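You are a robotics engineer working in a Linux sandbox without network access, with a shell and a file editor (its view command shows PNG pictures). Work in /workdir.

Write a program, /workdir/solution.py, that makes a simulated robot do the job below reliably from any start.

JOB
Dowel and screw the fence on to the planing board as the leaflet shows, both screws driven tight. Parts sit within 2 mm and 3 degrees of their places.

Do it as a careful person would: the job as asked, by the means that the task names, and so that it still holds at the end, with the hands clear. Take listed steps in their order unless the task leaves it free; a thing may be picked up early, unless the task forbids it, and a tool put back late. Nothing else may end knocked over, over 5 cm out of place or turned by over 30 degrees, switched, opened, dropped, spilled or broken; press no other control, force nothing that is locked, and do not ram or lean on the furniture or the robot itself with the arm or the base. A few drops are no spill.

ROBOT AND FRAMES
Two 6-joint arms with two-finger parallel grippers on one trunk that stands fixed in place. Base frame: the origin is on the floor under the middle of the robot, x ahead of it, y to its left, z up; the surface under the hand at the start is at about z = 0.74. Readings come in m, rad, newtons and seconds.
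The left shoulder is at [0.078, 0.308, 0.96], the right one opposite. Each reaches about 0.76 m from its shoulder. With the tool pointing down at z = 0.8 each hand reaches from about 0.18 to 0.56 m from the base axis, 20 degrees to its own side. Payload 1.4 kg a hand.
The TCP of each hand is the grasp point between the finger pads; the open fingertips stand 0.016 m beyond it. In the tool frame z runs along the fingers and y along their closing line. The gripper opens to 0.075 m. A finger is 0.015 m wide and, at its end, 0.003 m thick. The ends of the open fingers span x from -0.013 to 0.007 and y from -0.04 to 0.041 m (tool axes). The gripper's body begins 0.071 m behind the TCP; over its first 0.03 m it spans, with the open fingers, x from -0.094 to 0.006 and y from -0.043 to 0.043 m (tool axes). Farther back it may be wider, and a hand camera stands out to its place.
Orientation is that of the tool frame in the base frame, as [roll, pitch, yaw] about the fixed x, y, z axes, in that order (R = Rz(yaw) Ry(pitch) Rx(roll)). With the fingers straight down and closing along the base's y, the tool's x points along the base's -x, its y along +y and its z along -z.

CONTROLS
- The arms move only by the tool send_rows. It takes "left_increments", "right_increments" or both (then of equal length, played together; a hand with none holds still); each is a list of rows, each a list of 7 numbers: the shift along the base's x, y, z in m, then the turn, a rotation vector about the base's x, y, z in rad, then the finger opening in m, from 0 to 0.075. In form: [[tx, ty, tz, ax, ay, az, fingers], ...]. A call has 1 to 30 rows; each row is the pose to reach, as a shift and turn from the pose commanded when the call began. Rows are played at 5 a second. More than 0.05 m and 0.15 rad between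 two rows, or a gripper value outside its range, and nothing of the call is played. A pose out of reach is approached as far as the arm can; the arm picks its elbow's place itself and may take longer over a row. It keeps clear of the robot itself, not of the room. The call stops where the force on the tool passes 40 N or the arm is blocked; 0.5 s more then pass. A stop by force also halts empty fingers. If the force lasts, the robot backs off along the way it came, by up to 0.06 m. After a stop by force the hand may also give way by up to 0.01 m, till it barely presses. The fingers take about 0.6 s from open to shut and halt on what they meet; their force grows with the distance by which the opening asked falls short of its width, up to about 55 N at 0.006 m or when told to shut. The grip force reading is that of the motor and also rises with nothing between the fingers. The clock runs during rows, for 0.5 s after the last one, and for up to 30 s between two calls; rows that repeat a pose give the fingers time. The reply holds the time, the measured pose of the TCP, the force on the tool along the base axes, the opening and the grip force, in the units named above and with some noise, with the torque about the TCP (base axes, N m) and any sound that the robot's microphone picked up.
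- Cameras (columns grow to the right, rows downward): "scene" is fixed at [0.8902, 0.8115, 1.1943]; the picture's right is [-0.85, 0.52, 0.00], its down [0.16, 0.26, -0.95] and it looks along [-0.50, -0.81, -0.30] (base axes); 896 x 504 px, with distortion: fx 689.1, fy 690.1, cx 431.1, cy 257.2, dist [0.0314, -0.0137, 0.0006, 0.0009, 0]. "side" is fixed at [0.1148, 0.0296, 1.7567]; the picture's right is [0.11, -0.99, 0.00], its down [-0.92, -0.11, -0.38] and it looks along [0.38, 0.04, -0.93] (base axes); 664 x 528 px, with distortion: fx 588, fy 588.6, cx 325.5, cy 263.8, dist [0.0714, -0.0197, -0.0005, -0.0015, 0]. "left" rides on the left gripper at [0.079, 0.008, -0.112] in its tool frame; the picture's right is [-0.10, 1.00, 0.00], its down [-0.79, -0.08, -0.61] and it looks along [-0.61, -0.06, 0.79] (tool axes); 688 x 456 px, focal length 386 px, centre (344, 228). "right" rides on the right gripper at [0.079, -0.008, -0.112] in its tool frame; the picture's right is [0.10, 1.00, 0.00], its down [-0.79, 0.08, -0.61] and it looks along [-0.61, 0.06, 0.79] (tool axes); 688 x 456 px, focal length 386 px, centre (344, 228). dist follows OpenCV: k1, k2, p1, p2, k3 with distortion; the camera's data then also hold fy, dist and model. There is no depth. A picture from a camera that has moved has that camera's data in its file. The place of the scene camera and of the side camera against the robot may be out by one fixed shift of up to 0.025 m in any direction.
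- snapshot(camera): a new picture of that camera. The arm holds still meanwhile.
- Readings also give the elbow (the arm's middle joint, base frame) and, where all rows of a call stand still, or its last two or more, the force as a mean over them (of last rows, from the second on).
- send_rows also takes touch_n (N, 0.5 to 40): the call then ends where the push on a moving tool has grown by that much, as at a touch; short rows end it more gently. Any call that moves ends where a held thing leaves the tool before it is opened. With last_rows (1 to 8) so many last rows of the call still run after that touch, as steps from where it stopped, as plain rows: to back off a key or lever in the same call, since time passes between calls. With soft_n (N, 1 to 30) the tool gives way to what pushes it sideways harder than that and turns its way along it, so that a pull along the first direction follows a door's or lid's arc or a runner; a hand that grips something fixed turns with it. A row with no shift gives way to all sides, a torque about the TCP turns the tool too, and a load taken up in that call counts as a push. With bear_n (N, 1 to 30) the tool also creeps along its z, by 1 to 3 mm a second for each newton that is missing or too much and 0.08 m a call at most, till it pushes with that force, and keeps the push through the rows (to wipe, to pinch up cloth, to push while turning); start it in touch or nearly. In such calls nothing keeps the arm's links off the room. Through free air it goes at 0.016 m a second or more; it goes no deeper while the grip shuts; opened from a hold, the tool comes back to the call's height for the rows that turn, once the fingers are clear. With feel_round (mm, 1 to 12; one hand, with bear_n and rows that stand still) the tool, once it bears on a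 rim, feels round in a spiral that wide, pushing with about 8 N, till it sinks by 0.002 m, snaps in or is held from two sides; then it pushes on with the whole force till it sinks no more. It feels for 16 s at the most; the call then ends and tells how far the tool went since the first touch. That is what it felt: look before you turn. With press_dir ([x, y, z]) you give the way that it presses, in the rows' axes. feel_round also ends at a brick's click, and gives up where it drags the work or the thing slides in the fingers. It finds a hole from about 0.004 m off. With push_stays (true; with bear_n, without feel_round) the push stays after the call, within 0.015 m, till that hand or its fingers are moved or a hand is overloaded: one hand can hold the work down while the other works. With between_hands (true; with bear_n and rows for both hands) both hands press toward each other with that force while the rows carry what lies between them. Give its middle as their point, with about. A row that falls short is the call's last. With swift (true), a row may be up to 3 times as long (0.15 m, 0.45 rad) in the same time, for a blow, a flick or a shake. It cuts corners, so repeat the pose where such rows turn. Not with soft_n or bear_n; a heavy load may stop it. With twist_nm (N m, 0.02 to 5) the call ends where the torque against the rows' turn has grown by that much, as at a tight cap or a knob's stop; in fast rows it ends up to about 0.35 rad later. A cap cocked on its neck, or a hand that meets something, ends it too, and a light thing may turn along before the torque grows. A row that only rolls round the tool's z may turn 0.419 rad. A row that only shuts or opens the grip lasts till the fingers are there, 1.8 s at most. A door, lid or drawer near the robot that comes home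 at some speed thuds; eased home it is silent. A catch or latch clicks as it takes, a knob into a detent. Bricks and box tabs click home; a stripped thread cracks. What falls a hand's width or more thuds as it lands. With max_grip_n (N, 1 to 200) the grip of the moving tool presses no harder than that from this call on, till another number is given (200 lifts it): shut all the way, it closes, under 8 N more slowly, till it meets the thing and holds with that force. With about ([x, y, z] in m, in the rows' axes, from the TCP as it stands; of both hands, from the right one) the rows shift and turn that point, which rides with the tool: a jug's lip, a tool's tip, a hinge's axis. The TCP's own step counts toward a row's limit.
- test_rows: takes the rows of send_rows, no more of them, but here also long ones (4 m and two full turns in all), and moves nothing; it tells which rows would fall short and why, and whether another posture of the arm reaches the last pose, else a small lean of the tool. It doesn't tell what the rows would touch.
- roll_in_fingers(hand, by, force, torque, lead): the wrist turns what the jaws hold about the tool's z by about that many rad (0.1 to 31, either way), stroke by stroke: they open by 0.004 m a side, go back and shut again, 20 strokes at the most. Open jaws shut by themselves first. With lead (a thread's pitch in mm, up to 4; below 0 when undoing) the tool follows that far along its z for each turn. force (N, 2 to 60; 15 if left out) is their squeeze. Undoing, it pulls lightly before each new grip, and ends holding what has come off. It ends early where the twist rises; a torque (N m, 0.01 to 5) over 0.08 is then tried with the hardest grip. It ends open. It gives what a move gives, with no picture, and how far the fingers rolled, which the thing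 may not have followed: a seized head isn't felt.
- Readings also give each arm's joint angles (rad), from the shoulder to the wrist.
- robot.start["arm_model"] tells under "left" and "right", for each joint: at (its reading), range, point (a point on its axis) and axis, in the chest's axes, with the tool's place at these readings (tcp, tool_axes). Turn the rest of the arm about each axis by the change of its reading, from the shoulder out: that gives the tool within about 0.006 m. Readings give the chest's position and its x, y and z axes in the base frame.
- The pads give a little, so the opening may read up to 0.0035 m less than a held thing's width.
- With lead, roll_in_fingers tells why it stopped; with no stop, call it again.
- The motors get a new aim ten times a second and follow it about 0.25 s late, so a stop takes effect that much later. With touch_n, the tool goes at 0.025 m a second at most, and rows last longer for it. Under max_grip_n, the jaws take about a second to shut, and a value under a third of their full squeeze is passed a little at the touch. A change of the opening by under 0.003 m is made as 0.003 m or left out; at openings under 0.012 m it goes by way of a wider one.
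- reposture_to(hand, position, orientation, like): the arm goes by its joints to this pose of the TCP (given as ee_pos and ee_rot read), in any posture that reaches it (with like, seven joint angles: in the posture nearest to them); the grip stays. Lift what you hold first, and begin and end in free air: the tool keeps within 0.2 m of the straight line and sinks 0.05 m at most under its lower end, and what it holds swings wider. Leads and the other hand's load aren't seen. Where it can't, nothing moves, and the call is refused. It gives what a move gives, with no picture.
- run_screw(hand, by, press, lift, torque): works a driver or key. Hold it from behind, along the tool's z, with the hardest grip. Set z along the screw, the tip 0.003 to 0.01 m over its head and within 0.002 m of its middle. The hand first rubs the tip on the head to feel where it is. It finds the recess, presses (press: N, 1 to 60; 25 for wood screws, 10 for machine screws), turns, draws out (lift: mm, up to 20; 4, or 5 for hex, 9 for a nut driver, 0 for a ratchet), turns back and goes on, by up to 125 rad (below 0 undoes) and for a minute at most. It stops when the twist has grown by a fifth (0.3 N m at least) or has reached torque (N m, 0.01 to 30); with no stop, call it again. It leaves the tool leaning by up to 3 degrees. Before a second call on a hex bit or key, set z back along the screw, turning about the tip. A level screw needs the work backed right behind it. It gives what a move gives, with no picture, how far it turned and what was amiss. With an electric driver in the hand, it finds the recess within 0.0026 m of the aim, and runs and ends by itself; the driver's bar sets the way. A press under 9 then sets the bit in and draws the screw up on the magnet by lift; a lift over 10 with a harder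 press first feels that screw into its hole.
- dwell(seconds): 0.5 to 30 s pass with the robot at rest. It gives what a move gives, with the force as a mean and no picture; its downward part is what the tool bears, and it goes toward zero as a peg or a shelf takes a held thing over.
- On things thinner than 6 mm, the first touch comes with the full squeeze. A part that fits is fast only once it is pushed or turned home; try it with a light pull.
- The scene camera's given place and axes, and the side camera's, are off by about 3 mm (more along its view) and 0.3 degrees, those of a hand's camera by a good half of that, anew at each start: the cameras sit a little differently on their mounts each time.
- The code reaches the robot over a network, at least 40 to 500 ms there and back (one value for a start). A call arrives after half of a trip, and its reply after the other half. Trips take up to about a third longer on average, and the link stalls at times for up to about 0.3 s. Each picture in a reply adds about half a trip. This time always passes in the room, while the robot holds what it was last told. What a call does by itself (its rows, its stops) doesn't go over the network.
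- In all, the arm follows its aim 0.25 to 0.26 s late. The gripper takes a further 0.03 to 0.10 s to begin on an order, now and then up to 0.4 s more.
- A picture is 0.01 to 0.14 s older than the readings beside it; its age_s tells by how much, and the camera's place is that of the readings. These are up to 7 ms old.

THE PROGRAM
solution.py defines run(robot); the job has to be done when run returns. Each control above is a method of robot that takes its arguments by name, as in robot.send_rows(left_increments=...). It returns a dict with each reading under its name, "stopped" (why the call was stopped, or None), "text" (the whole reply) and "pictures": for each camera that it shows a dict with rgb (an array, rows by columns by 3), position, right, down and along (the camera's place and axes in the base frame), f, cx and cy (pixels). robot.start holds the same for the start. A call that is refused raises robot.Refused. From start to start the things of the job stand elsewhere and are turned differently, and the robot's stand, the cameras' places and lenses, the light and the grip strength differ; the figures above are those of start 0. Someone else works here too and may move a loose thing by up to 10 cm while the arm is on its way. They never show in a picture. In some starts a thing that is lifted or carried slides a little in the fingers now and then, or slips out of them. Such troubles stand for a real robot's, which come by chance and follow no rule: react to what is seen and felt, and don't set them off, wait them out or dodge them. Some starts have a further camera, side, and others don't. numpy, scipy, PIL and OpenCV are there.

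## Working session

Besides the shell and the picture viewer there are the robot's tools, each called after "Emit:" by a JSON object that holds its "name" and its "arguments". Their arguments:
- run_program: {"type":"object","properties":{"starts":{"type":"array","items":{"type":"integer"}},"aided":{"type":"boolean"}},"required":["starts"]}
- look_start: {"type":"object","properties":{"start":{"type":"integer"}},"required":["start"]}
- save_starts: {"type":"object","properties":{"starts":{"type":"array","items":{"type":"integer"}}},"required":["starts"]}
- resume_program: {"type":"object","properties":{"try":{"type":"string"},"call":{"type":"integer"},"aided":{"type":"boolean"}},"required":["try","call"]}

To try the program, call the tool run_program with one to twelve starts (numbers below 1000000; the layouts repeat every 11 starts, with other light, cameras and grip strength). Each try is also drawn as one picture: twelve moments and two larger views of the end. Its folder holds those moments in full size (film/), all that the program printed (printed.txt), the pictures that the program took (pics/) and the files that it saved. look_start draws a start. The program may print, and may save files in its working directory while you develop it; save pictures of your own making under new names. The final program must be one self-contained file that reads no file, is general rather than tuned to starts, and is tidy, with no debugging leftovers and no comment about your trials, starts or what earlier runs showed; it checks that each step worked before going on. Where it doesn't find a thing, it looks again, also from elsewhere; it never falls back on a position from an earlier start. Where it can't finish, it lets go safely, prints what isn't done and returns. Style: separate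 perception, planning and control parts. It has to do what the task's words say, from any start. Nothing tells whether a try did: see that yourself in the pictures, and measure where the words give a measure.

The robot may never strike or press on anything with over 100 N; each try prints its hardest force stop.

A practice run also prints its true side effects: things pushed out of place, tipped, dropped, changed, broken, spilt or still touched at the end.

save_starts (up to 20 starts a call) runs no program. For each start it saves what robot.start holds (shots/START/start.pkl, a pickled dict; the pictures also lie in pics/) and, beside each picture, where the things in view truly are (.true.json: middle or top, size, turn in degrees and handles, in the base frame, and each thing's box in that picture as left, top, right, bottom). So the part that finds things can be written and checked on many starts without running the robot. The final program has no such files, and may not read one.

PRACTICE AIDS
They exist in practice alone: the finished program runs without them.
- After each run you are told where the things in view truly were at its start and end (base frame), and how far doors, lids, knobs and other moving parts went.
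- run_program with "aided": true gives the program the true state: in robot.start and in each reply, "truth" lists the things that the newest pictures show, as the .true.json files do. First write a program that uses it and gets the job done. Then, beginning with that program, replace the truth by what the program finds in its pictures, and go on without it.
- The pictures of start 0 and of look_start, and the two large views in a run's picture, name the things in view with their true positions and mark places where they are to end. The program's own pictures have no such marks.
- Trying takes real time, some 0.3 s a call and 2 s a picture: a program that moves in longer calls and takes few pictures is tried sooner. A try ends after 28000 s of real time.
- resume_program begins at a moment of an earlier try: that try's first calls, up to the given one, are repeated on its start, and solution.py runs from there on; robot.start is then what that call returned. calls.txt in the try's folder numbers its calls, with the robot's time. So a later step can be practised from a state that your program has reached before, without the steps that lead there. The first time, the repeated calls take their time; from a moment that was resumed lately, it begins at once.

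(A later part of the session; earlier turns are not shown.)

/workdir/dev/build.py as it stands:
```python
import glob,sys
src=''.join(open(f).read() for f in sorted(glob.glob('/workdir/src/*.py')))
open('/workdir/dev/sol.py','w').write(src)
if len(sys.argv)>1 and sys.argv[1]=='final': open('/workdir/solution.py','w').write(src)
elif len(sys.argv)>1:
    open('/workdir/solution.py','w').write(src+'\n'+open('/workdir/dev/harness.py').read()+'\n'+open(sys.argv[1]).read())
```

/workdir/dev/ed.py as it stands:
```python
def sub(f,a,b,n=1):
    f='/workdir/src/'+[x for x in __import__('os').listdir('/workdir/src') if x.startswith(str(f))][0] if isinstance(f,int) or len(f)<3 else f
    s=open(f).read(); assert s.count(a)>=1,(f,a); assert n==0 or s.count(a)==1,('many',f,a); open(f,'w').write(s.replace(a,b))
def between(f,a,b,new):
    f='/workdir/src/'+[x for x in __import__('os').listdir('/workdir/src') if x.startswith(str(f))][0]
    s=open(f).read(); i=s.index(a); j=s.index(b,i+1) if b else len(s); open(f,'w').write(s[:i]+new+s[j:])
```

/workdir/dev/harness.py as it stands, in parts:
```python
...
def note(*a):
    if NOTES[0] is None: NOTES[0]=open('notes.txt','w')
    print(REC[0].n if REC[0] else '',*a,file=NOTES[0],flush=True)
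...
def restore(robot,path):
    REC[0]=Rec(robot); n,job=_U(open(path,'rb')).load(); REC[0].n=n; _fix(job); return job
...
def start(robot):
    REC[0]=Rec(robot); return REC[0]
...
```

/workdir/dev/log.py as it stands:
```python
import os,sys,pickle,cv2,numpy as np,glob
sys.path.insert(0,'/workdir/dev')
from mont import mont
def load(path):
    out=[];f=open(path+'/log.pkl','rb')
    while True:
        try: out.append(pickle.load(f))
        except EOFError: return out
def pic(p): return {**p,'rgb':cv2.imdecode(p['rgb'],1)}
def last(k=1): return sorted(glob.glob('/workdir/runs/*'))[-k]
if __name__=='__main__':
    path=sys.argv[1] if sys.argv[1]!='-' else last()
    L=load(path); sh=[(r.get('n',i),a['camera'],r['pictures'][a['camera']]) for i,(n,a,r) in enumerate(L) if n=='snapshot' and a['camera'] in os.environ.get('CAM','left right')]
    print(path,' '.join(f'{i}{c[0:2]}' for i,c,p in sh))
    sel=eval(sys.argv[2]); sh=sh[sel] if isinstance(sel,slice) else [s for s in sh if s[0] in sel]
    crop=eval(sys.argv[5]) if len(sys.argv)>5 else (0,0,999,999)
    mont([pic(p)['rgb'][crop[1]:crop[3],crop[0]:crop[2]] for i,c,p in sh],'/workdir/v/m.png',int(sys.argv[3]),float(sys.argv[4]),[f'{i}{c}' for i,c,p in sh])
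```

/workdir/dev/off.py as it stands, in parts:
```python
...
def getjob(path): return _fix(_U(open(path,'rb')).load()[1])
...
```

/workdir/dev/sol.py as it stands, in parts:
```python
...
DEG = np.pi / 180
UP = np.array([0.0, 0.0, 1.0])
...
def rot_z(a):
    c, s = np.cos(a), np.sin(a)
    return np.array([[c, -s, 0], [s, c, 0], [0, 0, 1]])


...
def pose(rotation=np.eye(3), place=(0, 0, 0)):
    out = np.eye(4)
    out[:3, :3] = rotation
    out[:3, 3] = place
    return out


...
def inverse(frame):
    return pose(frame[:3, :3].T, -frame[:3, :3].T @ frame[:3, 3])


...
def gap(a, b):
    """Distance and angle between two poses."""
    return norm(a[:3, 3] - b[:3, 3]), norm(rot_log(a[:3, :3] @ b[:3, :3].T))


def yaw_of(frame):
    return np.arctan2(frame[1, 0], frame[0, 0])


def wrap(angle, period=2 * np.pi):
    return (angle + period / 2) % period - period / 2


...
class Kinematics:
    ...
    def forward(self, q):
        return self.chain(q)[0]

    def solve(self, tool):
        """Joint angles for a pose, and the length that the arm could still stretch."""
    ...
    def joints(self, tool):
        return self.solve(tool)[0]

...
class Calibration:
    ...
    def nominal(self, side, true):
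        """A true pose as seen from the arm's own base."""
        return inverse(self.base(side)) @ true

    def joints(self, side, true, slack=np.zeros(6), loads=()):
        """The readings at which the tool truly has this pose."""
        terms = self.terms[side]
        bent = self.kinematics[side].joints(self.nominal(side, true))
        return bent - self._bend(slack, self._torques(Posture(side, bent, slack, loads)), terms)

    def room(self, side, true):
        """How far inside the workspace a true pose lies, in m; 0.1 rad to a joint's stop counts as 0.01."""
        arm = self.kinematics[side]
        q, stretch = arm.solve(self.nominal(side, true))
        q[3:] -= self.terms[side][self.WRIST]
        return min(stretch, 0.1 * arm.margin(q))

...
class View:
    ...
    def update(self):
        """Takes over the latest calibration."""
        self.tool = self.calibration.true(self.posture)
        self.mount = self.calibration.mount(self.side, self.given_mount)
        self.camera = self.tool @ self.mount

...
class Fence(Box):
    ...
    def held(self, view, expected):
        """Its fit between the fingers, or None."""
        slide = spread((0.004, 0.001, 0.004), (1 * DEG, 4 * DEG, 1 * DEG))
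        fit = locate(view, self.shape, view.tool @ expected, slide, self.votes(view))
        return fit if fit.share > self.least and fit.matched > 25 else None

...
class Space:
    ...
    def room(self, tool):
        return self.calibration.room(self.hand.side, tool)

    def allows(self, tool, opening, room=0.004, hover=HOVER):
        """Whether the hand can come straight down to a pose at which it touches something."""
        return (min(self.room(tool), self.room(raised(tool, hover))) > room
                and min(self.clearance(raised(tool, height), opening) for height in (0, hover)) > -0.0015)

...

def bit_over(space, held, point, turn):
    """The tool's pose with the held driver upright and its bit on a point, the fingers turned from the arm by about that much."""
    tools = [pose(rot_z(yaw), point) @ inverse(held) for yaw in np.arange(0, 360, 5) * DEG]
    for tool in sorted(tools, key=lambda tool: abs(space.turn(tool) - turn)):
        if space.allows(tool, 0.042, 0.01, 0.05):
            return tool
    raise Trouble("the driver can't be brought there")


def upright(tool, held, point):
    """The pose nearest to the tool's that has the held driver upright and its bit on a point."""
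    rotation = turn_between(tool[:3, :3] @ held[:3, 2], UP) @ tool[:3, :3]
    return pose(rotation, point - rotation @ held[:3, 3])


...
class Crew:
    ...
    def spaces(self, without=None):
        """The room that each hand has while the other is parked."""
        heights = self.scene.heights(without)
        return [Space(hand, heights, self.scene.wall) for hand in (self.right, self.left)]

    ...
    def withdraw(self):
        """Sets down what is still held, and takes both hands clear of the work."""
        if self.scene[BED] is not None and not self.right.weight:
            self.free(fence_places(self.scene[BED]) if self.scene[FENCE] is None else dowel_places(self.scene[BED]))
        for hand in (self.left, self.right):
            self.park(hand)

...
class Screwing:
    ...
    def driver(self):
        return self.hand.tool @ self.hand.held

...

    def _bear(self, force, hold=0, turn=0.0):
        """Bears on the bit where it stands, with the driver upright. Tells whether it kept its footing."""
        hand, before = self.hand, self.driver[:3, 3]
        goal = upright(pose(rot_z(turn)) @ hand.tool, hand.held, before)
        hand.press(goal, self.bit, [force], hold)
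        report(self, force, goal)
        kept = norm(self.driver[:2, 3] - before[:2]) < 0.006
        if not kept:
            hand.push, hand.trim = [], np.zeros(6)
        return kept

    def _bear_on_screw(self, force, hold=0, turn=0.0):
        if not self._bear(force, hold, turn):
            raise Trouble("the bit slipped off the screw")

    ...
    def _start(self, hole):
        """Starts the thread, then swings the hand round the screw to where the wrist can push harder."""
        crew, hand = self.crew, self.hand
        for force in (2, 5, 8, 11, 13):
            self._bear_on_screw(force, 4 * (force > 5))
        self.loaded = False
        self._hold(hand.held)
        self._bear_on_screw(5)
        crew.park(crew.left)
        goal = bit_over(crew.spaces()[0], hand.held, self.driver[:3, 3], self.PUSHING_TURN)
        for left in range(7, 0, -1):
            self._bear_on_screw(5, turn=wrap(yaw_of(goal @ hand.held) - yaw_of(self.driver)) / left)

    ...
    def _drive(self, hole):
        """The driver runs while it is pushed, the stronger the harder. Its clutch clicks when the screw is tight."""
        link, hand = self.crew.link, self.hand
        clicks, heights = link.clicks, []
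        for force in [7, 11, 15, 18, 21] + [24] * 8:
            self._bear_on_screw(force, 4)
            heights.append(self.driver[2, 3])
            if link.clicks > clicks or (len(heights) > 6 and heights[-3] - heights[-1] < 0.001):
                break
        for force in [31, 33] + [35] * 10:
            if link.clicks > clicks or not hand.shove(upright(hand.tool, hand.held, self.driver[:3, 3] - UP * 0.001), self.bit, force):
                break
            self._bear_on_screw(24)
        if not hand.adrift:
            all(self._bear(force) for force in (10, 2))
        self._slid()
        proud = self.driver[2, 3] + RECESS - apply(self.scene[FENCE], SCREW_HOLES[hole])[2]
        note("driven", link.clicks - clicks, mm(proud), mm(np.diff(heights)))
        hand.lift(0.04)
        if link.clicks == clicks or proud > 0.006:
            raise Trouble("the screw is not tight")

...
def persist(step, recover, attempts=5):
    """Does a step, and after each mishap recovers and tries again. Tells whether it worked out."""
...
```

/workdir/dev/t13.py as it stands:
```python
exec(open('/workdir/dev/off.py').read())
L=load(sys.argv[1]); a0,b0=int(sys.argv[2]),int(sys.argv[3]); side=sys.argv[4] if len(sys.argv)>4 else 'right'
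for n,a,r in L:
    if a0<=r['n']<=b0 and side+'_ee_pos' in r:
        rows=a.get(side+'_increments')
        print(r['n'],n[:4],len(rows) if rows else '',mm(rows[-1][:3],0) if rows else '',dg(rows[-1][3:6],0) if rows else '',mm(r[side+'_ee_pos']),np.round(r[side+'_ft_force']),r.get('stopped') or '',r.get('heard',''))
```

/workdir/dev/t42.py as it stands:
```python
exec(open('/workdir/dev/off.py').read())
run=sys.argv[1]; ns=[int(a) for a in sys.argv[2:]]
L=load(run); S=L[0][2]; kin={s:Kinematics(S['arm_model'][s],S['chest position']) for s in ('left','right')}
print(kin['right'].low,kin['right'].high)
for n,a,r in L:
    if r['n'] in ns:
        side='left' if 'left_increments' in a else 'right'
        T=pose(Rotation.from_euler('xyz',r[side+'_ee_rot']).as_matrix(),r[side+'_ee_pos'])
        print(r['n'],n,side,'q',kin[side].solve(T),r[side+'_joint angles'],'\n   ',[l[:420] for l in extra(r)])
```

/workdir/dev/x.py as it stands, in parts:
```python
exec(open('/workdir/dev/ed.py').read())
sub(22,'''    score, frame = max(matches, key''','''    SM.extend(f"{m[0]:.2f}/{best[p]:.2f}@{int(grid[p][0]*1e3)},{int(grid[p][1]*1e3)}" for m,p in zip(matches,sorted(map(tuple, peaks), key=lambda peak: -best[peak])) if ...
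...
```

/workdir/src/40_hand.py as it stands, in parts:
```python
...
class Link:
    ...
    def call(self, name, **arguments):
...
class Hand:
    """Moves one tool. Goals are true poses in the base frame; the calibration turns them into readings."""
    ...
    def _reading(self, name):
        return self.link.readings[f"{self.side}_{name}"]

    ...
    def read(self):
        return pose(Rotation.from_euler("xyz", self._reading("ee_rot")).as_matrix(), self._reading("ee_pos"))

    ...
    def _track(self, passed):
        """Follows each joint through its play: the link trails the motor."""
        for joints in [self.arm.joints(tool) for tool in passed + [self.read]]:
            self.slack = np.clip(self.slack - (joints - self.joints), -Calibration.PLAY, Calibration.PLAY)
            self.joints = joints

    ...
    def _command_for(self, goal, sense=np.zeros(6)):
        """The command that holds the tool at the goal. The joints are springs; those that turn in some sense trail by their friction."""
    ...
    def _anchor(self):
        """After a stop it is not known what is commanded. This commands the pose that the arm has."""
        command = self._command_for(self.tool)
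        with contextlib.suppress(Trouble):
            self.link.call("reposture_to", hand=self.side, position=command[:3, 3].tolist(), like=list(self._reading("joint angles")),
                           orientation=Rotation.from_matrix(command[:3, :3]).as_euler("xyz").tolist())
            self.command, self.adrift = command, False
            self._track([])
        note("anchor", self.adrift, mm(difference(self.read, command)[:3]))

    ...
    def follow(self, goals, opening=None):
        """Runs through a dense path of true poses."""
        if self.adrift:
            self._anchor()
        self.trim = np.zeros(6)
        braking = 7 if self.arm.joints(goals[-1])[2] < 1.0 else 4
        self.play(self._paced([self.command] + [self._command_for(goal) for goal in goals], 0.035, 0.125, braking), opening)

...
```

View /workdir/runs/069_start81/film.png

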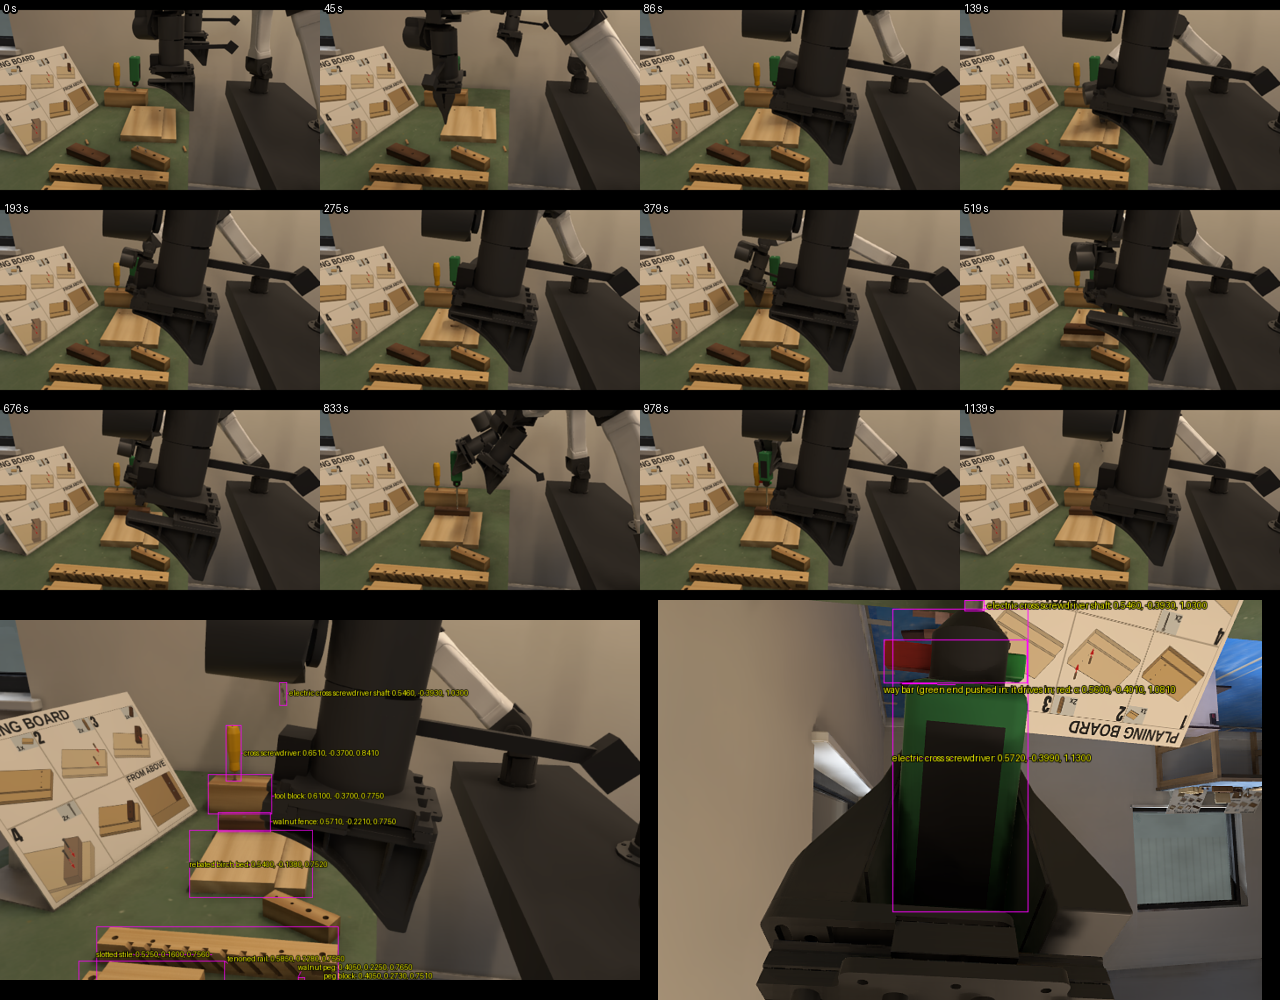

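```bash
cd /workdir; python3 dev/t42.py runs/069_start81 716 722 730 736 743 744 746 748 749 751 752 755 760 764 765 766 767 768 769 772 778 2>&1| cut -c1-330 | grep -v "^    \['stops so far: [0-9]*, the hardest at [0-9]* N'\]$"; python3 dev/t13.py runs/069_start81 712 738 | cut -c1-170;  sed -n 1,218p src/10_arm.py
```

```text
[-2.5831 -1.5359  0.0349 -1.5359 -1.5359 -2.0595] [3.0194 2.0595 3.0543 1.5359 1.5359 2.0595]
716 send_rows right q (array([ 0.1479,  0.3123,  1.9723, -0.2261,  0.0346,  0.0213]), np.float64(0.18168954705583262)) [0.148, 0.314, 0.0, 1.972, -0.229, 1.536, 0.021] 
722 send_rows right q (array([ 0.0833,  0.3331,  1.9433, -0.1973,  0.2515, -0.093 ]), np.float64(0.17603442265566532)) [0.084, 0.333, 0.0, 1.943, -0.197, 1.319, -0.093] 
730 send_rows right q (array([-0.0918,  0.8492,  0.9725,  1.1321,  1.0658, -1.3333]), np.float64(0.03420519742118722)) [-0.093, 0.85, 0.0, 0.972, 1.133, 0.504, -1.333] 
736 send_rows right q (array([-0.0917,  0.9458,  0.8335,  1.2775,  1.0639, -1.4432]), np.float64(0.022540822252435755)) [-0.093, 0.946, 0.0, 0.834, 1.278, 0.508, -1.443] 
743 send_rows right q (array([-0.0951,  1.0914,  0.5624,  1.5406,  1.0696, -1.6098]), np.float64(0.006682000336437954)) [-0.096, 1.087, 0.0, 0.569, 1.534, 0.501, -1.607] 
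744 send_rows right q (array([-0.0943,  1.1632,  0.4169,  1.5552,  1.0822, -1.5479]), np.float64(0.0020130953215780067)) [-0.094, 1.162, 0.0, 0.419, 1.555, 0.487, -1.55] 
746 send_rows right q (array([-0.094 ,  1.245 ,  0.2401,  1.5744,  1.1016, -1.5365]), np.float64(-9.46925229179385e-05)) [-0.094, 1.234, 0.0, 0.262, 1.562, 0.469, -1.534] 
748 send_rows right q (array([-0.1096,  0.8097,  0.4446,  1.1746,  0.6447, -0.846 ]), np.float64(0.0026928978773518297)) [-0.11, 1.011, 0.0, 0.033, 1.384, 0.927, -0.845] 
749 send_rows right q (array([-0.1832,  0.8041,  0.4359,  1.1603,  0.2375, -0.1809]), np.float64(0.002470813744639755)) [-0.183, 1.002, 0.0, 0.031, 1.367, 1.333, -0.182] 
751 send_rows right q (array([-0.1834,  0.8023,  0.4402,  1.1579,  0.2376, -0.181 ]), np.float64(0.0025781306632821632)) [-0.183, 1.002, 0.0, 0.031, 1.367, 1.333, -0.18] 
752 send_rows right q (array([-0.1846,  0.7973,  0.4492,  1.1488,  0.2381, -0.1674]), np.float64(0.0028151659572517307)) [-0.185, 1.002, 0.0, 0.033, 1.361, 1.333, -0.168] 
755 send_rows right q (array([-0.1902,  0.8035,  0.4482,  1.1518,  0.2523, -0.1744]), np.float64(0.0027898584851149266)) [-0.19, 1.005, 0.0, 0.037, 1.363, 1.319, -0.175] 
760 send_rows right q (array([-0.2121,  0.7974,  0.4456,  1.1264,  0.2857, -0.1658]), np.float64(0.002719148769633306)) [-0.213, 0.998, 0.0, 0.037, 1.335, 1.285, -0.166] 
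764 send_rows right q (array([-0.2387,  0.7904,  0.4476,  1.0989,  0.3363, -0.1496]), np.float64(0.002774359563517015)) [-0.239, 0.991, 0.0, 0.038, 1.309, 1.234, -0.15] 
765 send_rows right q (array([-0.2379,  0.8071,  0.4521,  1.1387,  0.3276, -0.1489]), np.float64(0.0028955312327537674)) [-0.237, 1.007, 0.0, 0.044, 1.347, 1.243, -0.148] 
    ['stops so far: 8, the hardest at 43 N', 'stopped in row 18 (right hand): the arm was blocked; the commanded pose is now the measured one']
766 send_rows right q (array([-0.2382,  0.8661,  0.3318,  1.2067,  0.3386, -0.149 ]), np.float64(0.0005419296843436339)) [-0.237, 0.942, 0.0, 0.176, 1.286, 1.23, -0.15] 
767 reposture_to right q (array([-0.2367,  0.8639,  0.338 ,  1.2028,  0.3389, -0.1494]), np.float64(0.0006173876955285484)) [-0.237, 0.942, 0.0, 0.176, 1.286, 1.232, -0.15] 
768 send_rows right q (array([-0.2651,  0.7469,  0.4416,  1.1933,  0.3391, -0.157 ]), np.float64(0.002615319097516)) [-0.265, 0.942, 0.0, 0.04, 1.398, 1.232, -0.157] 
769 send_rows right q (array([-0.2642,  0.7754,  0.4193,  1.245 ,  0.3312, -0.1566]), np.float64(0.002068418340346656)) [-0.264, 0.958, 0.0, 0.045, 1.435, 1.239, -0.155] 
    ['stops so far: 9, the hardest at 43 N', 'stopped in row 7 (right hand): the arm was blocked; the commanded pose is now the measured one']
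772 send_rows right q (array([-0.2722,  0.7409,  0.4363,  1.2283,  0.34  , -0.1528]), np.float64(0.002480464968671159)) [-0.272, 0.922, 0.0, 0.066, 1.419, 1.23, -0.154] 
    ['right hand out of reach, approached as far as the arm can: row 12 (row 12: joint 3 at its end (1 is at the shoulder); short by 0.004 m and 0.017 rad)', 'stops so far: 9, the hardest at 43 N']
778 send_rows right q (array([-0.2852,  0.7258,  0.3675,  1.2572,  0.342 , -0.1571]), np.float64(0.001045321654262188)) [-0.284, 0.853, 0.0, 0.106, 1.389, 1.23, -0.157] 
    ['right hand out of reach, approached as far as the arm can: row 12 (row 12: joint 3 at its end (1 is at the shoulder); short by 0.004 m and 0.017 rad)', 'stops so far: 9, the hardest at 43 N']
712 send 1 [ 0. -1. -4.] [-0. -0. -0.] [ 572.7 -216.8  959.1] [-0. -0. -1.]  
713 send 1 [ 0. -1. -6.] [ 0.  0. -0.] [ 572.9 -218.9  953.2] [ 1. -0. -2.]  
714 send 1 [ 0. -1. -5.] [ 0.  0. -0.] [ 572.7 -218.3  948. ] [-1. -1. -2.]  
715 send 3 [ -9.   1. -17.] [-1.  3.  0.] [ 571.5 -217.4  945.2] [-3. -1. -3.]  
716 send 5 [-14.  -1. -30.] [-1.  6.  0.] [ 570.6 -217.2  944.7] [-1.  0.  0.]  
717 send 8 [-16.  -3. -25.] [-1.  5.  0.] [ 570.7 -217.6  942.9] [2. 0. 4.]  
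718 send 8 [-16.  -4. -25.] [-1.  6.  0.] [ 570.9 -218.   941.3] [ 3. -0.  4.]  
719 send 5 [ 0. -1. -2.] [0. 1. 0.] [ 572.4 -218.8  940.5] [2. 1. 6.]  
720 send 7 [37.  6. 55.] [  2. -12.   1.] [ 574.1 -218.4  943.4] [3. 1. 1.]  
721 send    [ 574.1 -218.4  943. ] [-0.  1.  1.]  
722 send 5 [-4. -1. -2.] [ 0. -0. 10.] [ 571.8 -219.7  943. ] [1. 0. 1.]  
723 send 4 [-1.  1.  0.] [ 0. -0.  9.] [ 570.  -219.1  943.2] [-0.  1.  1.]  
724 send 5 [-0. -0.  1.] [ 0. -0.  9.] [ 568.6 -219.3  943.2] [-0.  1.  2.]  
725 send 5 [ 0. -0.  1.] [ 0. -0.  9.] [ 568.5 -220.   944.1] [3. 1. 2.]  
726 send 5 [ 1. -1.  2.] [ 0. -0. 10.] [ 567.5 -219.7  943.9] [-0. -0.  2.]  
727 send 5 [ 0. -1.  0.] [ 0. -0. 10.] [ 566.3 -219.9  943.9] [-2.  0.  1.]  
728 send 5 [ 0. -1.  0.] [-0. -0. 11.] [ 565.8 -220.7  943.8] [-7.  3.  1.]  
729 send 6 [ -3.  -3. -11.] [-1.  1. -1.] [ 565.7 -221.   943.4] [ 2. -1.  4.]  
730 send 8 [ -6.  -6. -22.] [-3.  3. -0.] [ 565.5 -221.1  941.2] [0. 1. 5.]  
731 send 8 [ -6.  -7. -21.] [-3.  3.  0.] [ 565.8 -221.8  938.3] [0. 1. 8.]  
732 send 7 [ -3.  -6. -17.] [-2.  2.  1.] [ 565.8 -222.   935. ] [-0.  0. 12.]  
733 send 5 [ 1. -1. -5.] [-0.  0.  1.] [ 566.5 -222.2  933.2] [-1.  2. 13.]  
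734 send 5 [-2. -1. -5.] [-0.  0.  1.] [ 566.3 -222.4  931.4] [-1.  1. 14.]  
735 send 5 [ 1. -0. -1.] [ 0. -0.  1.] [ 566.1 -222.3  930.3] [-2.  2. 13.]  
736 send 5 [ 1.  0. -1.] [ 0. -0.  1.] [ 566.3 -221.8  929.7] [-2.  2. 14.]  
737 send 5 [ 0.  0. -0.] [ 0. -0.  1.] [ 566.  -221.6  929.4] [-1. -0. 17.]  
738 send 3 [0. 0. 0.] [0. 0. 0.] [ 565.7 -222.4  929.3] [-4. -0. 15.]  

# =============================================================================
# The arm's model: kinematics, and what separates the true pose from the reading
# =============================================================================

# The hand in the tool frame. A finger is given slice by slice: z, thickness, far x. Its near side is flat.
FINGER = np.array([[0.0175, 0.0014, 0.003], [0.0160, 0.0028, -0.002], [-0.009, 0.006, -0.026],
                   [-0.034, 0.017, -0.052], [-0.052, 0.024, -0.072], [-0.070, 0.025, -0.094]])
FINGER_NEAR = 0.0065
FINGERTIP = np.array([FINGER_NEAR, 0.0, 0.016])
FINGER_END = np.array([0.004, 0.0, 0.0175])
PALM = -0.060
CAMERA = np.array([0.079, 0.0, -0.112])


class Kinematics:
    """Closed-form kinematics. Joints: base, shoulder, elbow, wrist pitch, wrist yaw, roll."""

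    TOOL = np.array([[0.0, 0, 1], [0, 1, 0], [-1, 0, 0]])
    MASSES = (1.5, 1.0, 0.5, 1.0)

    def __init__(self, model, chest):
        used = [0, 1, 3, 4, 5, 6]
        rest = np.array([0, 0, np.pi / 2, 0, np.pi / 2, 0])
        at, limits, points, axes = (np.array(model[k], float)[used] for k in ("at", "range", "point", "axis"))
        chain, joints = pose(place=chest), []
        for turn, point, axis in zip(rest - at, points, unit(axes)):
            joints.append(apply(chain, point))
            chain = chain @ turn_about(point, rot_exp(axis * turn))
        tcp = apply(chain, model["tcp"])
        self.base = np.r_[joints[0][:2], joints[1][2]]
        self.shoulder = joints[1][0] - joints[0][0]
        self.upper = joints[2][2] - joints[1][2]
        self.fore = (joints[3] - joints[2])[[0, 2]]
        self.straight = np.arctan2(self.fore[1], self.fore[0]) + 0.03
        self.wrist = joints[4][0] - joints[3][0]
        self.hand = np.array([joints[3][2] - tcp[2], 0, tcp[0] - joints[4][0]])
        sense = np.sign(axes[0][2])
        limits[4] = np.pi / 2 - limits[4]
        limits = np.sort(limits * np.array([sense, 1, 1, 1, sense, sense])[:, None])
        self.low, self.high = limits.T

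    def chain(self, q):
        """The tool's pose, and a point and an axis for each joint."""
        turn = rot_z(q[0])
        slope = q[1] + q[2] - np.pi / 2
        pitched = turn @ rot_y(slope + q[3])
        shoulder = self.base + turn[:, 0] * self.shoulder
        elbow = shoulder + turn @ rot_y(q[1])[:, 2] * self.upper
        wrist = elbow + turn @ rot_y(slope) @ [self.fore[0], 0, self.fore[1]]
        centre = wrist + pitched[:, 0] * self.wrist
        rotation = pitched @ rot_z(q[4]) @ rot_x(q[5]) @ self.TOOL
        points = np.array([self.base, shoulder, elbow, wrist, centre, centre])
        axes = np.array([UP, turn[:, 1], turn[:, 1], turn[:, 1], pitched[:, 2], rotation[:, 2]])
        return pose(rotation, centre + rotation @ self.hand), points, axes

    def forward(self, q):
        return self.chain(q)[0]

    def solve(self, tool):
        """Joint angles for a pose, and the length that the arm could still stretch."""
        centre = tool[:3, 3] - tool[:3, :3] @ self.hand - self.base
        azimuth = np.arctan2(centre[1], centre[0])
        m = rot_z(-azimuth) @ tool[:3, :3] @ self.TOOL.T
        pitch = np.arctan2(-m[2, 0], m[0, 0])
        x = np.hypot(centre[0], centre[1]) - self.shoulder - self.wrist * np.cos(pitch)
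        z = centre[2] + self.wrist * np.sin(pitch)
        a, b, span = self.upper, np.hypot(*self.fore), np.hypot(x, z)
        bend = np.arccos(min(1, max(-1, (span ** 2 - a * a - b * b) / (2 * a * b))))
        shoulder = np.pi / 2 - np.arctan2(z, x) - np.arctan2(b * np.sin(bend), a + b * np.cos(bend))
        elbow = bend + np.arctan2(self.fore[1], self.fore[0])
        q = np.array([azimuth, shoulder, elbow, pitch - shoulder - elbow + np.pi / 2,
                      np.arcsin(min(1, max(-1, m[1, 0]))), np.arctan2(-m[1, 2], m[1, 1])])
        return q, a + b - span

    def joints(self, tool):
        return self.solve(tool)[0]

    def margin(self, q):
        """How far the joints are from their stops."""
        return min(np.min(q - self.low), np.min(self.high - q))

    def weight_torques(self, q):
        """What the arm's own weight does to each joint."""
        _, points, axes = self.chain(q)
        centres = [(points[1] + points[2]) / 2, (points[2] + points[3]) / 2, points[4], points[4] + 0.055 * axes[5]]
        carried = np.array(self.MASSES) * (np.array([1, 2, 3, 5]) >= np.arange(6)[:, None])
        lever = carried @ np.array(centres) - carried.sum(1)[:, None] * points
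        return 9.81 * (axes[:, 1] * lever[:, 0] - axes[:, 0] * lever[:, 1])

    def load_torques(self, q, loads):
        """What loads do to each joint. A load is a force in the base's axes and its point in the tool frame."""
        tool, points, axes = self.chain(q)
        return sum((np.sum(np.cross(apply(tool, point) - points, force) * axes, 1) for force, point in loads), np.zeros(6))


class Posture:
    """An arm's state: the joints' readings, where each stands in its play, and the loads on the tool."""

    def __init__(self, side, joints, slack, loads=()):
        self.side, self.joints, self.slack, self.loads = side, joints, slack, loads


class Calibration:
    """Estimates what separates each tool's true pose from its reading, from sightings of the bed and the fingertips.

    An arm's terms are its base's shift and turn, its wrist's offsets and sag, and its camera's shift and turn.
    """

    BASE, WRIST, SAG, MOUNT = slice(0, 6), slice(6, 9), slice(9, 11), slice(11, 17)
    MEAN = np.r_[np.zeros(9), 0.5 * DEG, 0.33 * DEG, np.zeros(6)]
    SPREAD = np.r_[[0.0045] * 3, [0.5 * DEG] * 3, [1.5 * DEG] * 3, [0.15 * DEG] * 2, [0.0015] * 3, [0.15 * DEG] * 3]
    ARM_SAG = np.array([0.025, 0.13]) * DEG
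    PLAY = 0.15 * DEG
    NOISE = spread(0.0006, 0.08 * DEG)

    def __init__(self, kinematics):
        self.kinematics = kinematics
        self.terms = {side: self.MEAN.copy() for side in kinematics}
        self.marks = []
        self.sightings = []
        self.fingertips = {}
        self.bench_colours = {}
        self.misfit = 0.0

    def _torques(self, posture):
        arm = self.kinematics[posture.side]
        return arm.weight_torques(posture.joints) + arm.load_torques(posture.joints, posture.loads)

    def _bend(self, slack, torques, terms):
        """True angles less readings. A joint under torque lies at that end of its play."""
        leaning = np.clip(torques / 0.12, -1, 1)
        play = leaning * self.PLAY + (1 - np.abs(leaning)) * slack
        return play + np.r_[0, self.ARM_SAG, terms[self.SAG], 0] * torques + np.r_[0, 0, 0, terms[self.WRIST]]

    def _base(self, side, terms):
        point = self.kinematics[side].base
        return pose(place=point) @ twist_exp(terms[self.BASE]) @ pose(place=-point)

    def _true(self, posture, torques, terms):
        bent = posture.joints + self._bend(posture.slack, torques, terms)
        return self._base(posture.side, terms) @ self.kinematics[posture.side].forward(bent)

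    def true(self, posture):
        """Where the tool truly is."""
        return self._true(posture, self._torques(posture), self.terms[posture.side])

    def base(self, side):
        return self._base(side, self.terms[side])

    def nominal(self, side, true):
        """A true pose as seen from the arm's own base."""
        return inverse(self.base(side)) @ true

    def joints(self, side, true, slack=np.zeros(6), loads=()):
        """The readings at which the tool truly has this pose."""
        terms = self.terms[side]
        bent = self.kinematics[side].joints(self.nominal(side, true))
        return bent - self._bend(slack, self._torques(Posture(side, bent, slack, loads)), terms)

    def room(self, side, true):
        """How far inside the workspace a true pose lies, in m; 0.1 rad to a joint's stop counts as 0.01."""
        arm = self.kinematics[side]
        q, stretch = arm.solve(self.nominal(side, true))
        q[3:] -= self.terms[side][self.WRIST]
        return min(stretch, 0.1 * arm.margin(q))

    def mount(self, side, given):
        return given @ twist_exp(self.terms[side][self.MOUNT])

    def count(self, side):
        return sum(sighting[0].side == side for sighting in self.sightings)

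    def add_fingertips(self, view, pixel):
        self.fingertips[view.side] = (view.given_mount, (pixel - view.centre) / view.focal)
        self._take(self._solve(self.sightings, self.marks))

    def add_bed(self, view, fit):
        """Takes in a fit of the bed and gives the bed's pose. Where the fit can't be reconciled, the bed was moved."""
        covariance = np.linalg.inv(fit.information + np.linalg.inv(spread(0.1, 0.5))) + self.NOISE
        sighting = (view.posture, self._torques(view.posture), view.given_mount, inverse(view.mount) @ fit.in_tool,
                    np.linalg.inv(np.linalg.cholesky(covariance)))
        elsewhere = self.marks + [np.r_[fit.world[:2, 3], yaw_of(fit.world)]]
        options = []
        for marks, penalty in ((self.marks, 0), (elsewhere, 35)):
            if marks and not (options and options[0][0] < self.misfit + 35):
                sightings = self.sightings + [(*sighting, len(marks) - 1)]
                found = self._solve(sightings, marks)
                options.append((2 * found.cost + penalty, sightings, found))
        _, self.sightings, found = min(options, key=lambda option: option[0])
        self._take(found)
        return flat_pose(*self.marks[-1])

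    def _unpack(self, x):
        count = 2 * len(self.MEAN)
        return dict(zip(self.kinematics, x[:count].reshape(2, -1))), x[count:].reshape(-1, 3)

    def _take(self, found):
        self.terms, marks = self._unpack(found.x)
        self.marks, self.misfit = list(marks), 2 * found.cost

    def _solve(self, sightings, guesses):
        def residuals(x):
            terms, marks = self._unpack(x)
            out = [(values - self.MEAN) / self.SPREAD for values in terms.values()]
            out.append((marks.ravel() - np.ravel(guesses)) / 0.5)
            for side, (given, ray) in self.fingertips.items():
                tip = apply(inverse(given @ twist_exp(terms[side][self.MOUNT])), FINGERTIP)
                out.append((tip[:2] / tip[2] - ray) / (0.002, 0.004))
            for posture, torques, given, seen, weight, mark in sightings:
                own = terms[posture.side]
                bed = given @ twist_exp(own[self.MOUNT]) @ seen
                error = weight @ twist_log(bed @ inverse(flat_pose(*marks[mark])) @ self._true(posture, torques, own))
                out.append(error / (1 + error @ error / 50) ** 0.25)
            return np.concatenate(out)

        start = np.r_[np.ravel(list(self.terms.values())), np.ravel(guesses)]
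        return least_squares(residuals, start, x_scale=0.01, method="lm", ftol=1e-3, xtol=1e-5)
```

```bash
cd /workdir; cat > dev/t56.py <<'E'
exec(open('/workdir/dev/off.py').read())
job=getjob('/workdir/runs/069_start81/screw1.pkl'); crew=job.crew; S=crew.scene; hand=crew.right
sp=crew.spaces()[0]
for x,y in ((.44,-.27),(.48,-.07),(.5,-.26),(.546,-.194),(.55,-.22),(.59,-.22),(.62,-.2),(.62,-.1),(.64,-.15)):
    out=[]
    for turn in (70,60,50,40,30):
        tools=[pose(rot_z(yaw),np.array([x,y,.783]))@inverse(hand.held) for yaw in np.arange(0,360,1)*DEG]
        t=min(tools,key=lambda t:abs(sp.turn(t)-turn*DEG))
        q,st=hand.arm.solve(crew.calibration.nominal('right',t))
        # max force
        f=0
        for f in range(5,40):
            hand.push=[(UP*f,hand.held[:3,3])]; c=hand._command_for(t); hand.push=[]; c0=hand.arm.forward(crew.calibration.joints('right',t,hand.slack,hand.weight))
            if np.any(np.array(gap(c,c0))>Hand.LEAD): break
        out.append(f'{turn}: st{st*1000:4.0f} room{sp.room(t)*1000:4.0f} F{f-1:2d}')
    print(x,y,' | '.join(out))
E
python3 dev/t56.py
```

```text
0.44 -0.27 70: st 136 room  45 F20 | 60: st 177 room  49 F18 | 50: st 214 room  58 F16 | 40: st 245 room  71 F14 | 30: st 268 room  68 F13
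0.48 -0.07 70: st  59 room  45 F18 | 60: st 100 room  50 F16 | 50: st 136 room  61 F15 | 40: st 164 room  75 F13 | 30: st 186 room  91 F12
0.5 -0.26 70: st  87 room  45 F19 | 60: st 129 room  50 F17 | 50: st 165 room  60 F15 | 40: st 194 room  74 F14 | 30: st 216 room  90 F13
0.546 -0.194 70: st  41 room  41 F18 | 60: st  83 room  51 F16 | 50: st 118 room  62 F14 | 40: st 146 room  76 F13 | 30: st 167 room  92 F12
0.55 -0.22 70: st  42 room  42 F18 | 60: st  84 room  51 F16 | 50: st 119 room  62 F14 | 40: st 147 room  76 F13 | 30: st 168 room  92 F12
0.59 -0.22 70: st  10 room  10 F16 | 60: st  51 room  51 F15 | 50: st  85 room  63 F14 | 40: st 112 room  78 F13 | 30: st 133 room  94 F12
0.62 -0.2 70: st -21 room -21 F16 | 60: st  24 room  24 F14 | 50: st  57 room  57 F13 | 40: st  83 room  79 F12 | 30: st 103 room  96 F12
0.62 -0.1 70: st -41 room -41 F16 | 60: st  -1 room  -1 F14 | 50: st  32 room  32 F13 | 40: st  59 room  59 F12 | 30: st  79 room  79 F11
0.64 -0.15 70: st -46 room -46 F16 | 60: st  -6 room  -6 F14 | 50: st  28 room  28 F13 | 40: st  54 room  54 F12 | 30: st  74 room  74 F11
```

```bash
cd /workdir; python3 - <<'E'
exec(open('/workdir/dev/ed.py').read())
sub(30,"def bit_over(space, held, point, turn):","def bit_over(space, held, point, turn, room=0.01):")
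sub(30,"space.allows(tool, 0.042, 0.01, 0.05)","space.allows(tool, 0.042, room, 0.05)")
sub(50,"self.driver[:3, 3], self.PUSHING_TURN)","self.driver[:3, 3], self.PUSHING_TURN, 0.035)")
sub(50,"""    def _bear(self, force, hold=0, turn=0.0):
        \"\"\"Bears on the bit where it stands, with the driver upright. Tells whether it kept its footing.\"\"\"
        hand, before = self.hand, self.driver[:3, 3]
""","""    def _bear(self, force, hold=0, heading=None):
        \"\"\"Bears on the bit where it stands, with the driver upright. Tells whether it kept its footing.\"\"\"
        hand, before = self.hand, self.driver[:3, 3]
        turn = 0.0 if heading is None else heading - yaw_of(self.driver)
""")
sub(50,"""    def _bear_on_screw(self, force, hold=0, turn=0.0):
        if not self._bear(force, hold, turn):""","""    def _bear_on_screw(self, force, hold=0, heading=None):
        if not self._bear(force, hold, heading):""")
sub(50,"""            self._bear_on_screw(5, turn=wrap(yaw_of(goal @ hand.held) - yaw_of(self.driver)) / left)""",
"""            heading = yaw_of(self.driver)
            self._bear_on_screw(5, 0, heading + wrap(yaw_of(goal @ hand.held) - heading) / left)""")
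sub(50,"clicks, heights = link.clicks, []","clicks, heights, heading = link.clicks, [], yaw_of(self.driver)")
sub(50,"            self._bear_on_screw(force, 4)\n            heights","            self._bear_on_screw(force, 4, heading)\n            heights")
sub(50,"            self._bear_on_screw(24)\n","            self._bear_on_screw(24, 0, heading)\n")
sub(40,"""        command = self._command_for(self.tool)
        with contextlib.suppress(Trouble):
            self.link.call("reposture_to", hand=self.side, position=command[:3, 3].tolist(), like=list(self._reading("joint angles")),
""","""        command, like = self._command_for(self.tool), np.array(self._reading("joint angles"))
        like[[1, 3, 4]] = self.arm.joints(command)[1:4]
        with contextlib.suppress(Trouble):
            self.link.call("reposture_to", hand=self.side, position=command[:3, 3].tolist(), like=like.tolist(),
""")
sub(40,"This commands the pose that the arm has.","This commands the pose that the arm has, with the elbow up.")
sub(40,"""        if self.adrift:
            self._anchor()
        self.trim = np.zeros(6)
""","""        if self.adrift or self._reading("joint angles")[3] < self.arm.straight - 0.04:
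            self._anchor()
        self.trim = np.zeros(6)
""")
E
cat dev/e20.py; cat dev/harness.py; cat dev/full.py
```

```text
@guarded
def run(robot):
    job=restore(robot,'/workdir/runs/063_start68/dowel2.pkl'); crew=job.crew
    print(persist(job.F.fit,job.F.recover)); crew.withdraw()
import pickle,time,os,traceback,io
np.set_printoptions(precision=4,suppress=True,linewidth=170)
class Rec:
    def __init__(s,robot,base=0): s.r=robot; s.start=robot.start; s.Refused=robot.Refused; s.n=base; s.f=open('log.pkl','wb'); s.put('start',{},robot.start)
    def put(s,n,a,rep):
        r={k:v for k,v in rep.items() if k!='pictures'}
        r['pictures']={c:{**p,'rgb':cv2.imencode('.png',p['rgb'],[cv2.IMWRITE_PNG_COMPRESSION,1])[1]} for c,p in rep.get('pictures',{}).items()}
        r['n']=s.n; pickle.dump((n,a,r),s.f); s.f.flush()
    def __getattr__(s,n):
        def f(**a):
            rep=getattr(s.r,n)(**a); s.n+=1; s.put(n,a,rep); return rep
        return f
REPORT=False; REC=[None]; NOTES=[None]
def extra(rep): return [l for l in rep['text'].split('\n') if not l.startswith(('left_','right_','chest','clock','right joints','left joints'))]
def mm(v,n=1): return np.round(np.asarray(v)*1000,n)
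def dg(v,n=2): return np.round(np.asarray(v)/DEG,n)
def note(*a):
    if NOTES[0] is None: NOTES[0]=open('notes.txt','w')
    print(REC[0].n if REC[0] else '',*a,file=NOTES[0],flush=True)
class _P(pickle.Pickler):
    def persistent_id(s,o):
        if isinstance(o,Rec): return ('rec','')
        if isinstance(o,type) and globals().get(o.__name__) is o: return ('g',o.__name__)
        if isinstance(o,Box): return ('g',o.name.upper())
class _U(pickle.Unpickler):
    def persistent_load(s,p): return REC[0] if p[0]=='rec' else globals()[p[1]]
_look=Hand.look
def _logged(self):
    v=_look(self)
    with open('views.pkl','ab') as f: pickle.dump(dict(n=REC[0].n,side=v.side,read=self.read,posture=v.posture.__dict__,opening=v.opening,terms={k:t.copy() for k,t in self.calibration.terms.items()},held=self.held,bench=dict(self.calibration.bench_colours)),f)
    return v
Hand.look=_logged
def checkpoint(job,tag):
    eyes=job.crew.eyes
    for v in eyes.values():
        for k in list(v.__dict__):
            if k in ('linear','red','blue','light'): del v.__dict__[k]
    job.crew.link.readings.pop('pictures',None)
    with open(f'{tag}.pkl','wb') as f: _P(f).dump((REC[0].n,job))
    note('CHECKPOINT',tag)
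def restore(robot,path):
    REC[0]=Rec(robot); n,job=_U(open(path,'rb')).load(); REC[0].n=n; _fix(job); return job
def _fix(job):
    c=job.crew.calibration
    job.crew.link.__dict__.setdefault('clicks',0)
    for h in (job.crew.left,job.crew.right): h.__dict__.setdefault('adrift',False)
    for h in (job.crew.left,job.crew.right): h.__dict__.setdefault('missed',[])
    S=job.crew.scene; S.__dict__.setdefault('wall',-.6)
    if isinstance(S.filled,set): S.filled={k:.014 for k in S.filled}
    if hasattr(job,'D'): job.D.__dict__.setdefault('searches',0)
    if not hasattr(c,'bench_colours'): c.bench_colours={'left':(np.array([-.04,-.39]),95),'right':(np.array([-.02,-.345]),100)}
    return job
def start(robot):
    REC[0]=Rec(robot); return REC[0]
def tr(link,names,cam='side'):
    T=link.call('snapshot',camera=cam)['truth']
    note('  T',' | '.join(f"{t['name'][-6:]} {t.get('pivot',t['centre'])} y{t.get('yaw',t.get('now'))} t{t.get('tilt',t.get('axis'))}" for t in T if any(n in t['name'] for n in names)))
    return T
def st(h,tag=''):
    note(tag,'tcp',mm(h.tool[:3,3]),'F',h._reading('ft_force'),'M',np.array(h._reading('moment')),'w',mm(h.opening),h._reading('grasp_force'),extra(h.link.readings))
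def guarded(f):
    def run(robot):
        try: f(robot)
        except Exception as e: note(traceback.format_exc()[-900:]); print('FAILED',repr(e))
    return run
class J: pass
def trace(cls,names,what,cam='scene'):
    for nm in names:
        def wrap_(f,nm=nm):
            def g(self,*a,**k):
                r=f(self,*a,**k); T=self.link.call('snapshot',camera=cam)['truth']
                note(nm,self.push and self.push[0][0][2],mm(self.tool[:3,3]),self._reading('ft_force'),mm(self.opening),'|'.join(f"{t.get('pivot',t['centre'])} y{t.get('yaw')} t{t.get('tilt')}" for t in T if what(t))); return r
            return g
        setattr(cls,nm,wrap_(getattr(cls,nm)))
def where():
    import sys
    return ' < '.join(f'{f.name}:{f.lineno}' for f in traceback.extract_tb(sys.exc_info()[2])[::-1][:5])
def mark(name,L):
    job=J(); job.crew=L['crew']; job.D,job.F,job.S=L['dowelling'],L['fencing'],L['screwing']; S=job.crew.scene
    if name.startswith('find'):
        c=job.crew.calibration; note('sightings',len(c.sightings),'misfit',round(c.misfit),'marks',len(c.marks),'tips',list(c.fingertips),*[(k,*mm(f[:2,3],0).tolist(),float(dg(yaw_of(f),0))) for k,f in S.frames.items() if f is not None],'dowels',*[mm(f[:2,3],0) for f in S.dowels])
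    checkpoint(job,name.replace(' ','')+''); note('clock',job.crew.link.readings['clock'],L['undone'])
_run=run
def truth(self):
    T=self.crew.link.call('snapshot',camera='scene')['truth']
    return T,([t for t in T if 'shaft' in t['name']] or [dict(pivot=[0,0,0],axis=[0,0],now=0)])[0]
def report(self,tag,goal):
    if not REPORT or 'truth' not in self.crew.link.readings: return
    hand=self.hand; T,sh=truth(self)
    sc=min([t for t in T if 'wood screw' in t['name']] or [dict(centre=[0,0,0],yaw=0,tilt=0)],key=lambda t:norm(np.subtract(t['centre'],sh['pivot'])))
    note(tag,mm(apply(hand.tool,self.bit)-apply(goal,self.bit)),dg(difference(hand.tool,goal)[3:],1),'F',hand._reading('ft_force')[2],hand._reading('moment'),'| sh',mm(sh['pivot'],0),sh['axis'][:2],sh['now'],'| sc',mm(sc['centre'],0),sc['yaw'],sc['tilt'],[l for l in extra(self.crew.link.readings) if 'so far' not in l and 'snap' not in l][:0])
    return sh,sc
@guarded
def run(robot): _run(start(robot))
```

```bash
cd /workdir; cat > dev/e25.py <<'E'
@guarded
def run(robot):
    late=robot.start['clock']>950
    job=restore(robot,'/workdir/runs/069_start81/'+('screw2' if late else 'screw1')+'.pkl'); crew=job.crew; S=job.S
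    if late:
        crew.link.readings.update(robot.start); h=crew.right; h._track([]); h.command=h.read; h.adrift=True
        note(h._reading('joint angles'))
    else:
        print(persist(functools.partial(S.fit,1),S.recover))
    print(persist(S.put_away,S.recover,3)); crew.withdraw()
E
python3 dev/build.py dev/e25.py
```

```text
(no output)
```

Emit:
{"name": "resume_program", "arguments": {"try": "runs/069_start81", "call": 663}}

```text
start 81: the program ran to its end; ended at 1033 s after 112 calls; force stops 7, the hardest at 43 N; side effects: none; picture: runs/070_start81/film.png
truly, at the start (base frame, m): rebated birch bed middle [0.466, -0.182, 0.752], turned 94.0 degrees; walnut fence middle [0.623, 0.063, 0.751], turned -22.0 degrees; wooden dowel middle [0.333, -0.022, 0.744], turned -166.0 degrees; wooden dowel middle [0.66, -0.018, 0.744], turned 33.0 degrees; wood screw middle [0.446, 0.055, 0.763], turned -27.0 degrees; wood screw middle [0.473, 0.042, 0.763], turned -27.0 degrees; screw stand middle [0.432, 0.062, 0.756], turned -27.0 degrees; walnut peg middle [0.405, 0.225, 0.765], turned 90.0 degrees; walnut peg middle [0.405, 0.257, 0.765], turned 90.0 degrees; walnut peg middle [0.405, 0.289, 0.765], turned 90.0 degrees; peg block middle [0.405, 0.273, 0.751], turned -90.0 degrees; slotted stile middle [0.525, 0.16, 0.756], turned 1.0 degrees; walnut peg middle [0.405, 0.321, 0.765], turned 90.0 degrees; tenoned rail middle [0.585, 0.228, 0.756], turned -89.0 degrees; electric cross screwdriver middle [0.567, -0.371, 0.899], turned 0.0 degrees; way bar (green end pushed in: it drives in; red: o middle [0.567, -0.376, 0.848], slid to 0.005 (shut -0.005, open 0.005)
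truly, at the end (base frame, m): rebated birch bed middle [0.519, -0.139, 0.752], turned 93.0 degrees; walnut fence middle [0.549, -0.222, 0.775], turned 3.0 degrees; wooden dowel middle [0.602, -0.219, 0.763], turned 178.0 degrees; wood screw middle [0.529, -0.223, 0.768], turned -87.0 degrees; wood screw middle [0.569, -0.221, 0.768], turned 35.0 degrees; electric cross screwdriver middle [0.57, -0.367, 0.899], turned 1.0 degrees; peg block middle [0.405, 0.273, 0.751], turned -90.0 degrees; walnut peg middle [0.405, 0.225, 0.765], turned 90.0 degrees; way bar (green end pushed in: it drives in; red: o middle [0.569, -0.374, 0.849], slid to 0.005 (shut -0.005, open 0.005); electric cross screwdriver shaft middle [0.568, -0.37, 0.795], turned to -5206.7 degrees (shut 0.0, open 360.0); cross screwdriver middle [0.651, -0.369, 0.841], turned 0.0 degrees; tool block middle [0.61, -0.37, 0.775], turned 0.0 degrees; tenoned rail middle [0.585, 0.297, 0.756], turned -91.0 degrees; slotted stile middle [0.525, 0.16, 0.756], turned 1.0 degrees; tenoned rail middle [0.585, 0.228, 0.756], turned -89.0 degrees; slotted stile middle [0.63, 0.505, 0.756], turned -90.0 degrees
truly, parts that move: way bar (green end pushed in: it drives in; red: o slides from -5 (shut) to 5 (open) mm: 5 at the start, 5 to 5 on the way, 5 at the end; electric cross screwdriver shaft turns from 0 (shut) to 360 (open) degrees: 0 at the start, -5206.7 to 0.1 on the way, -5206.7 at the end
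True
True
```

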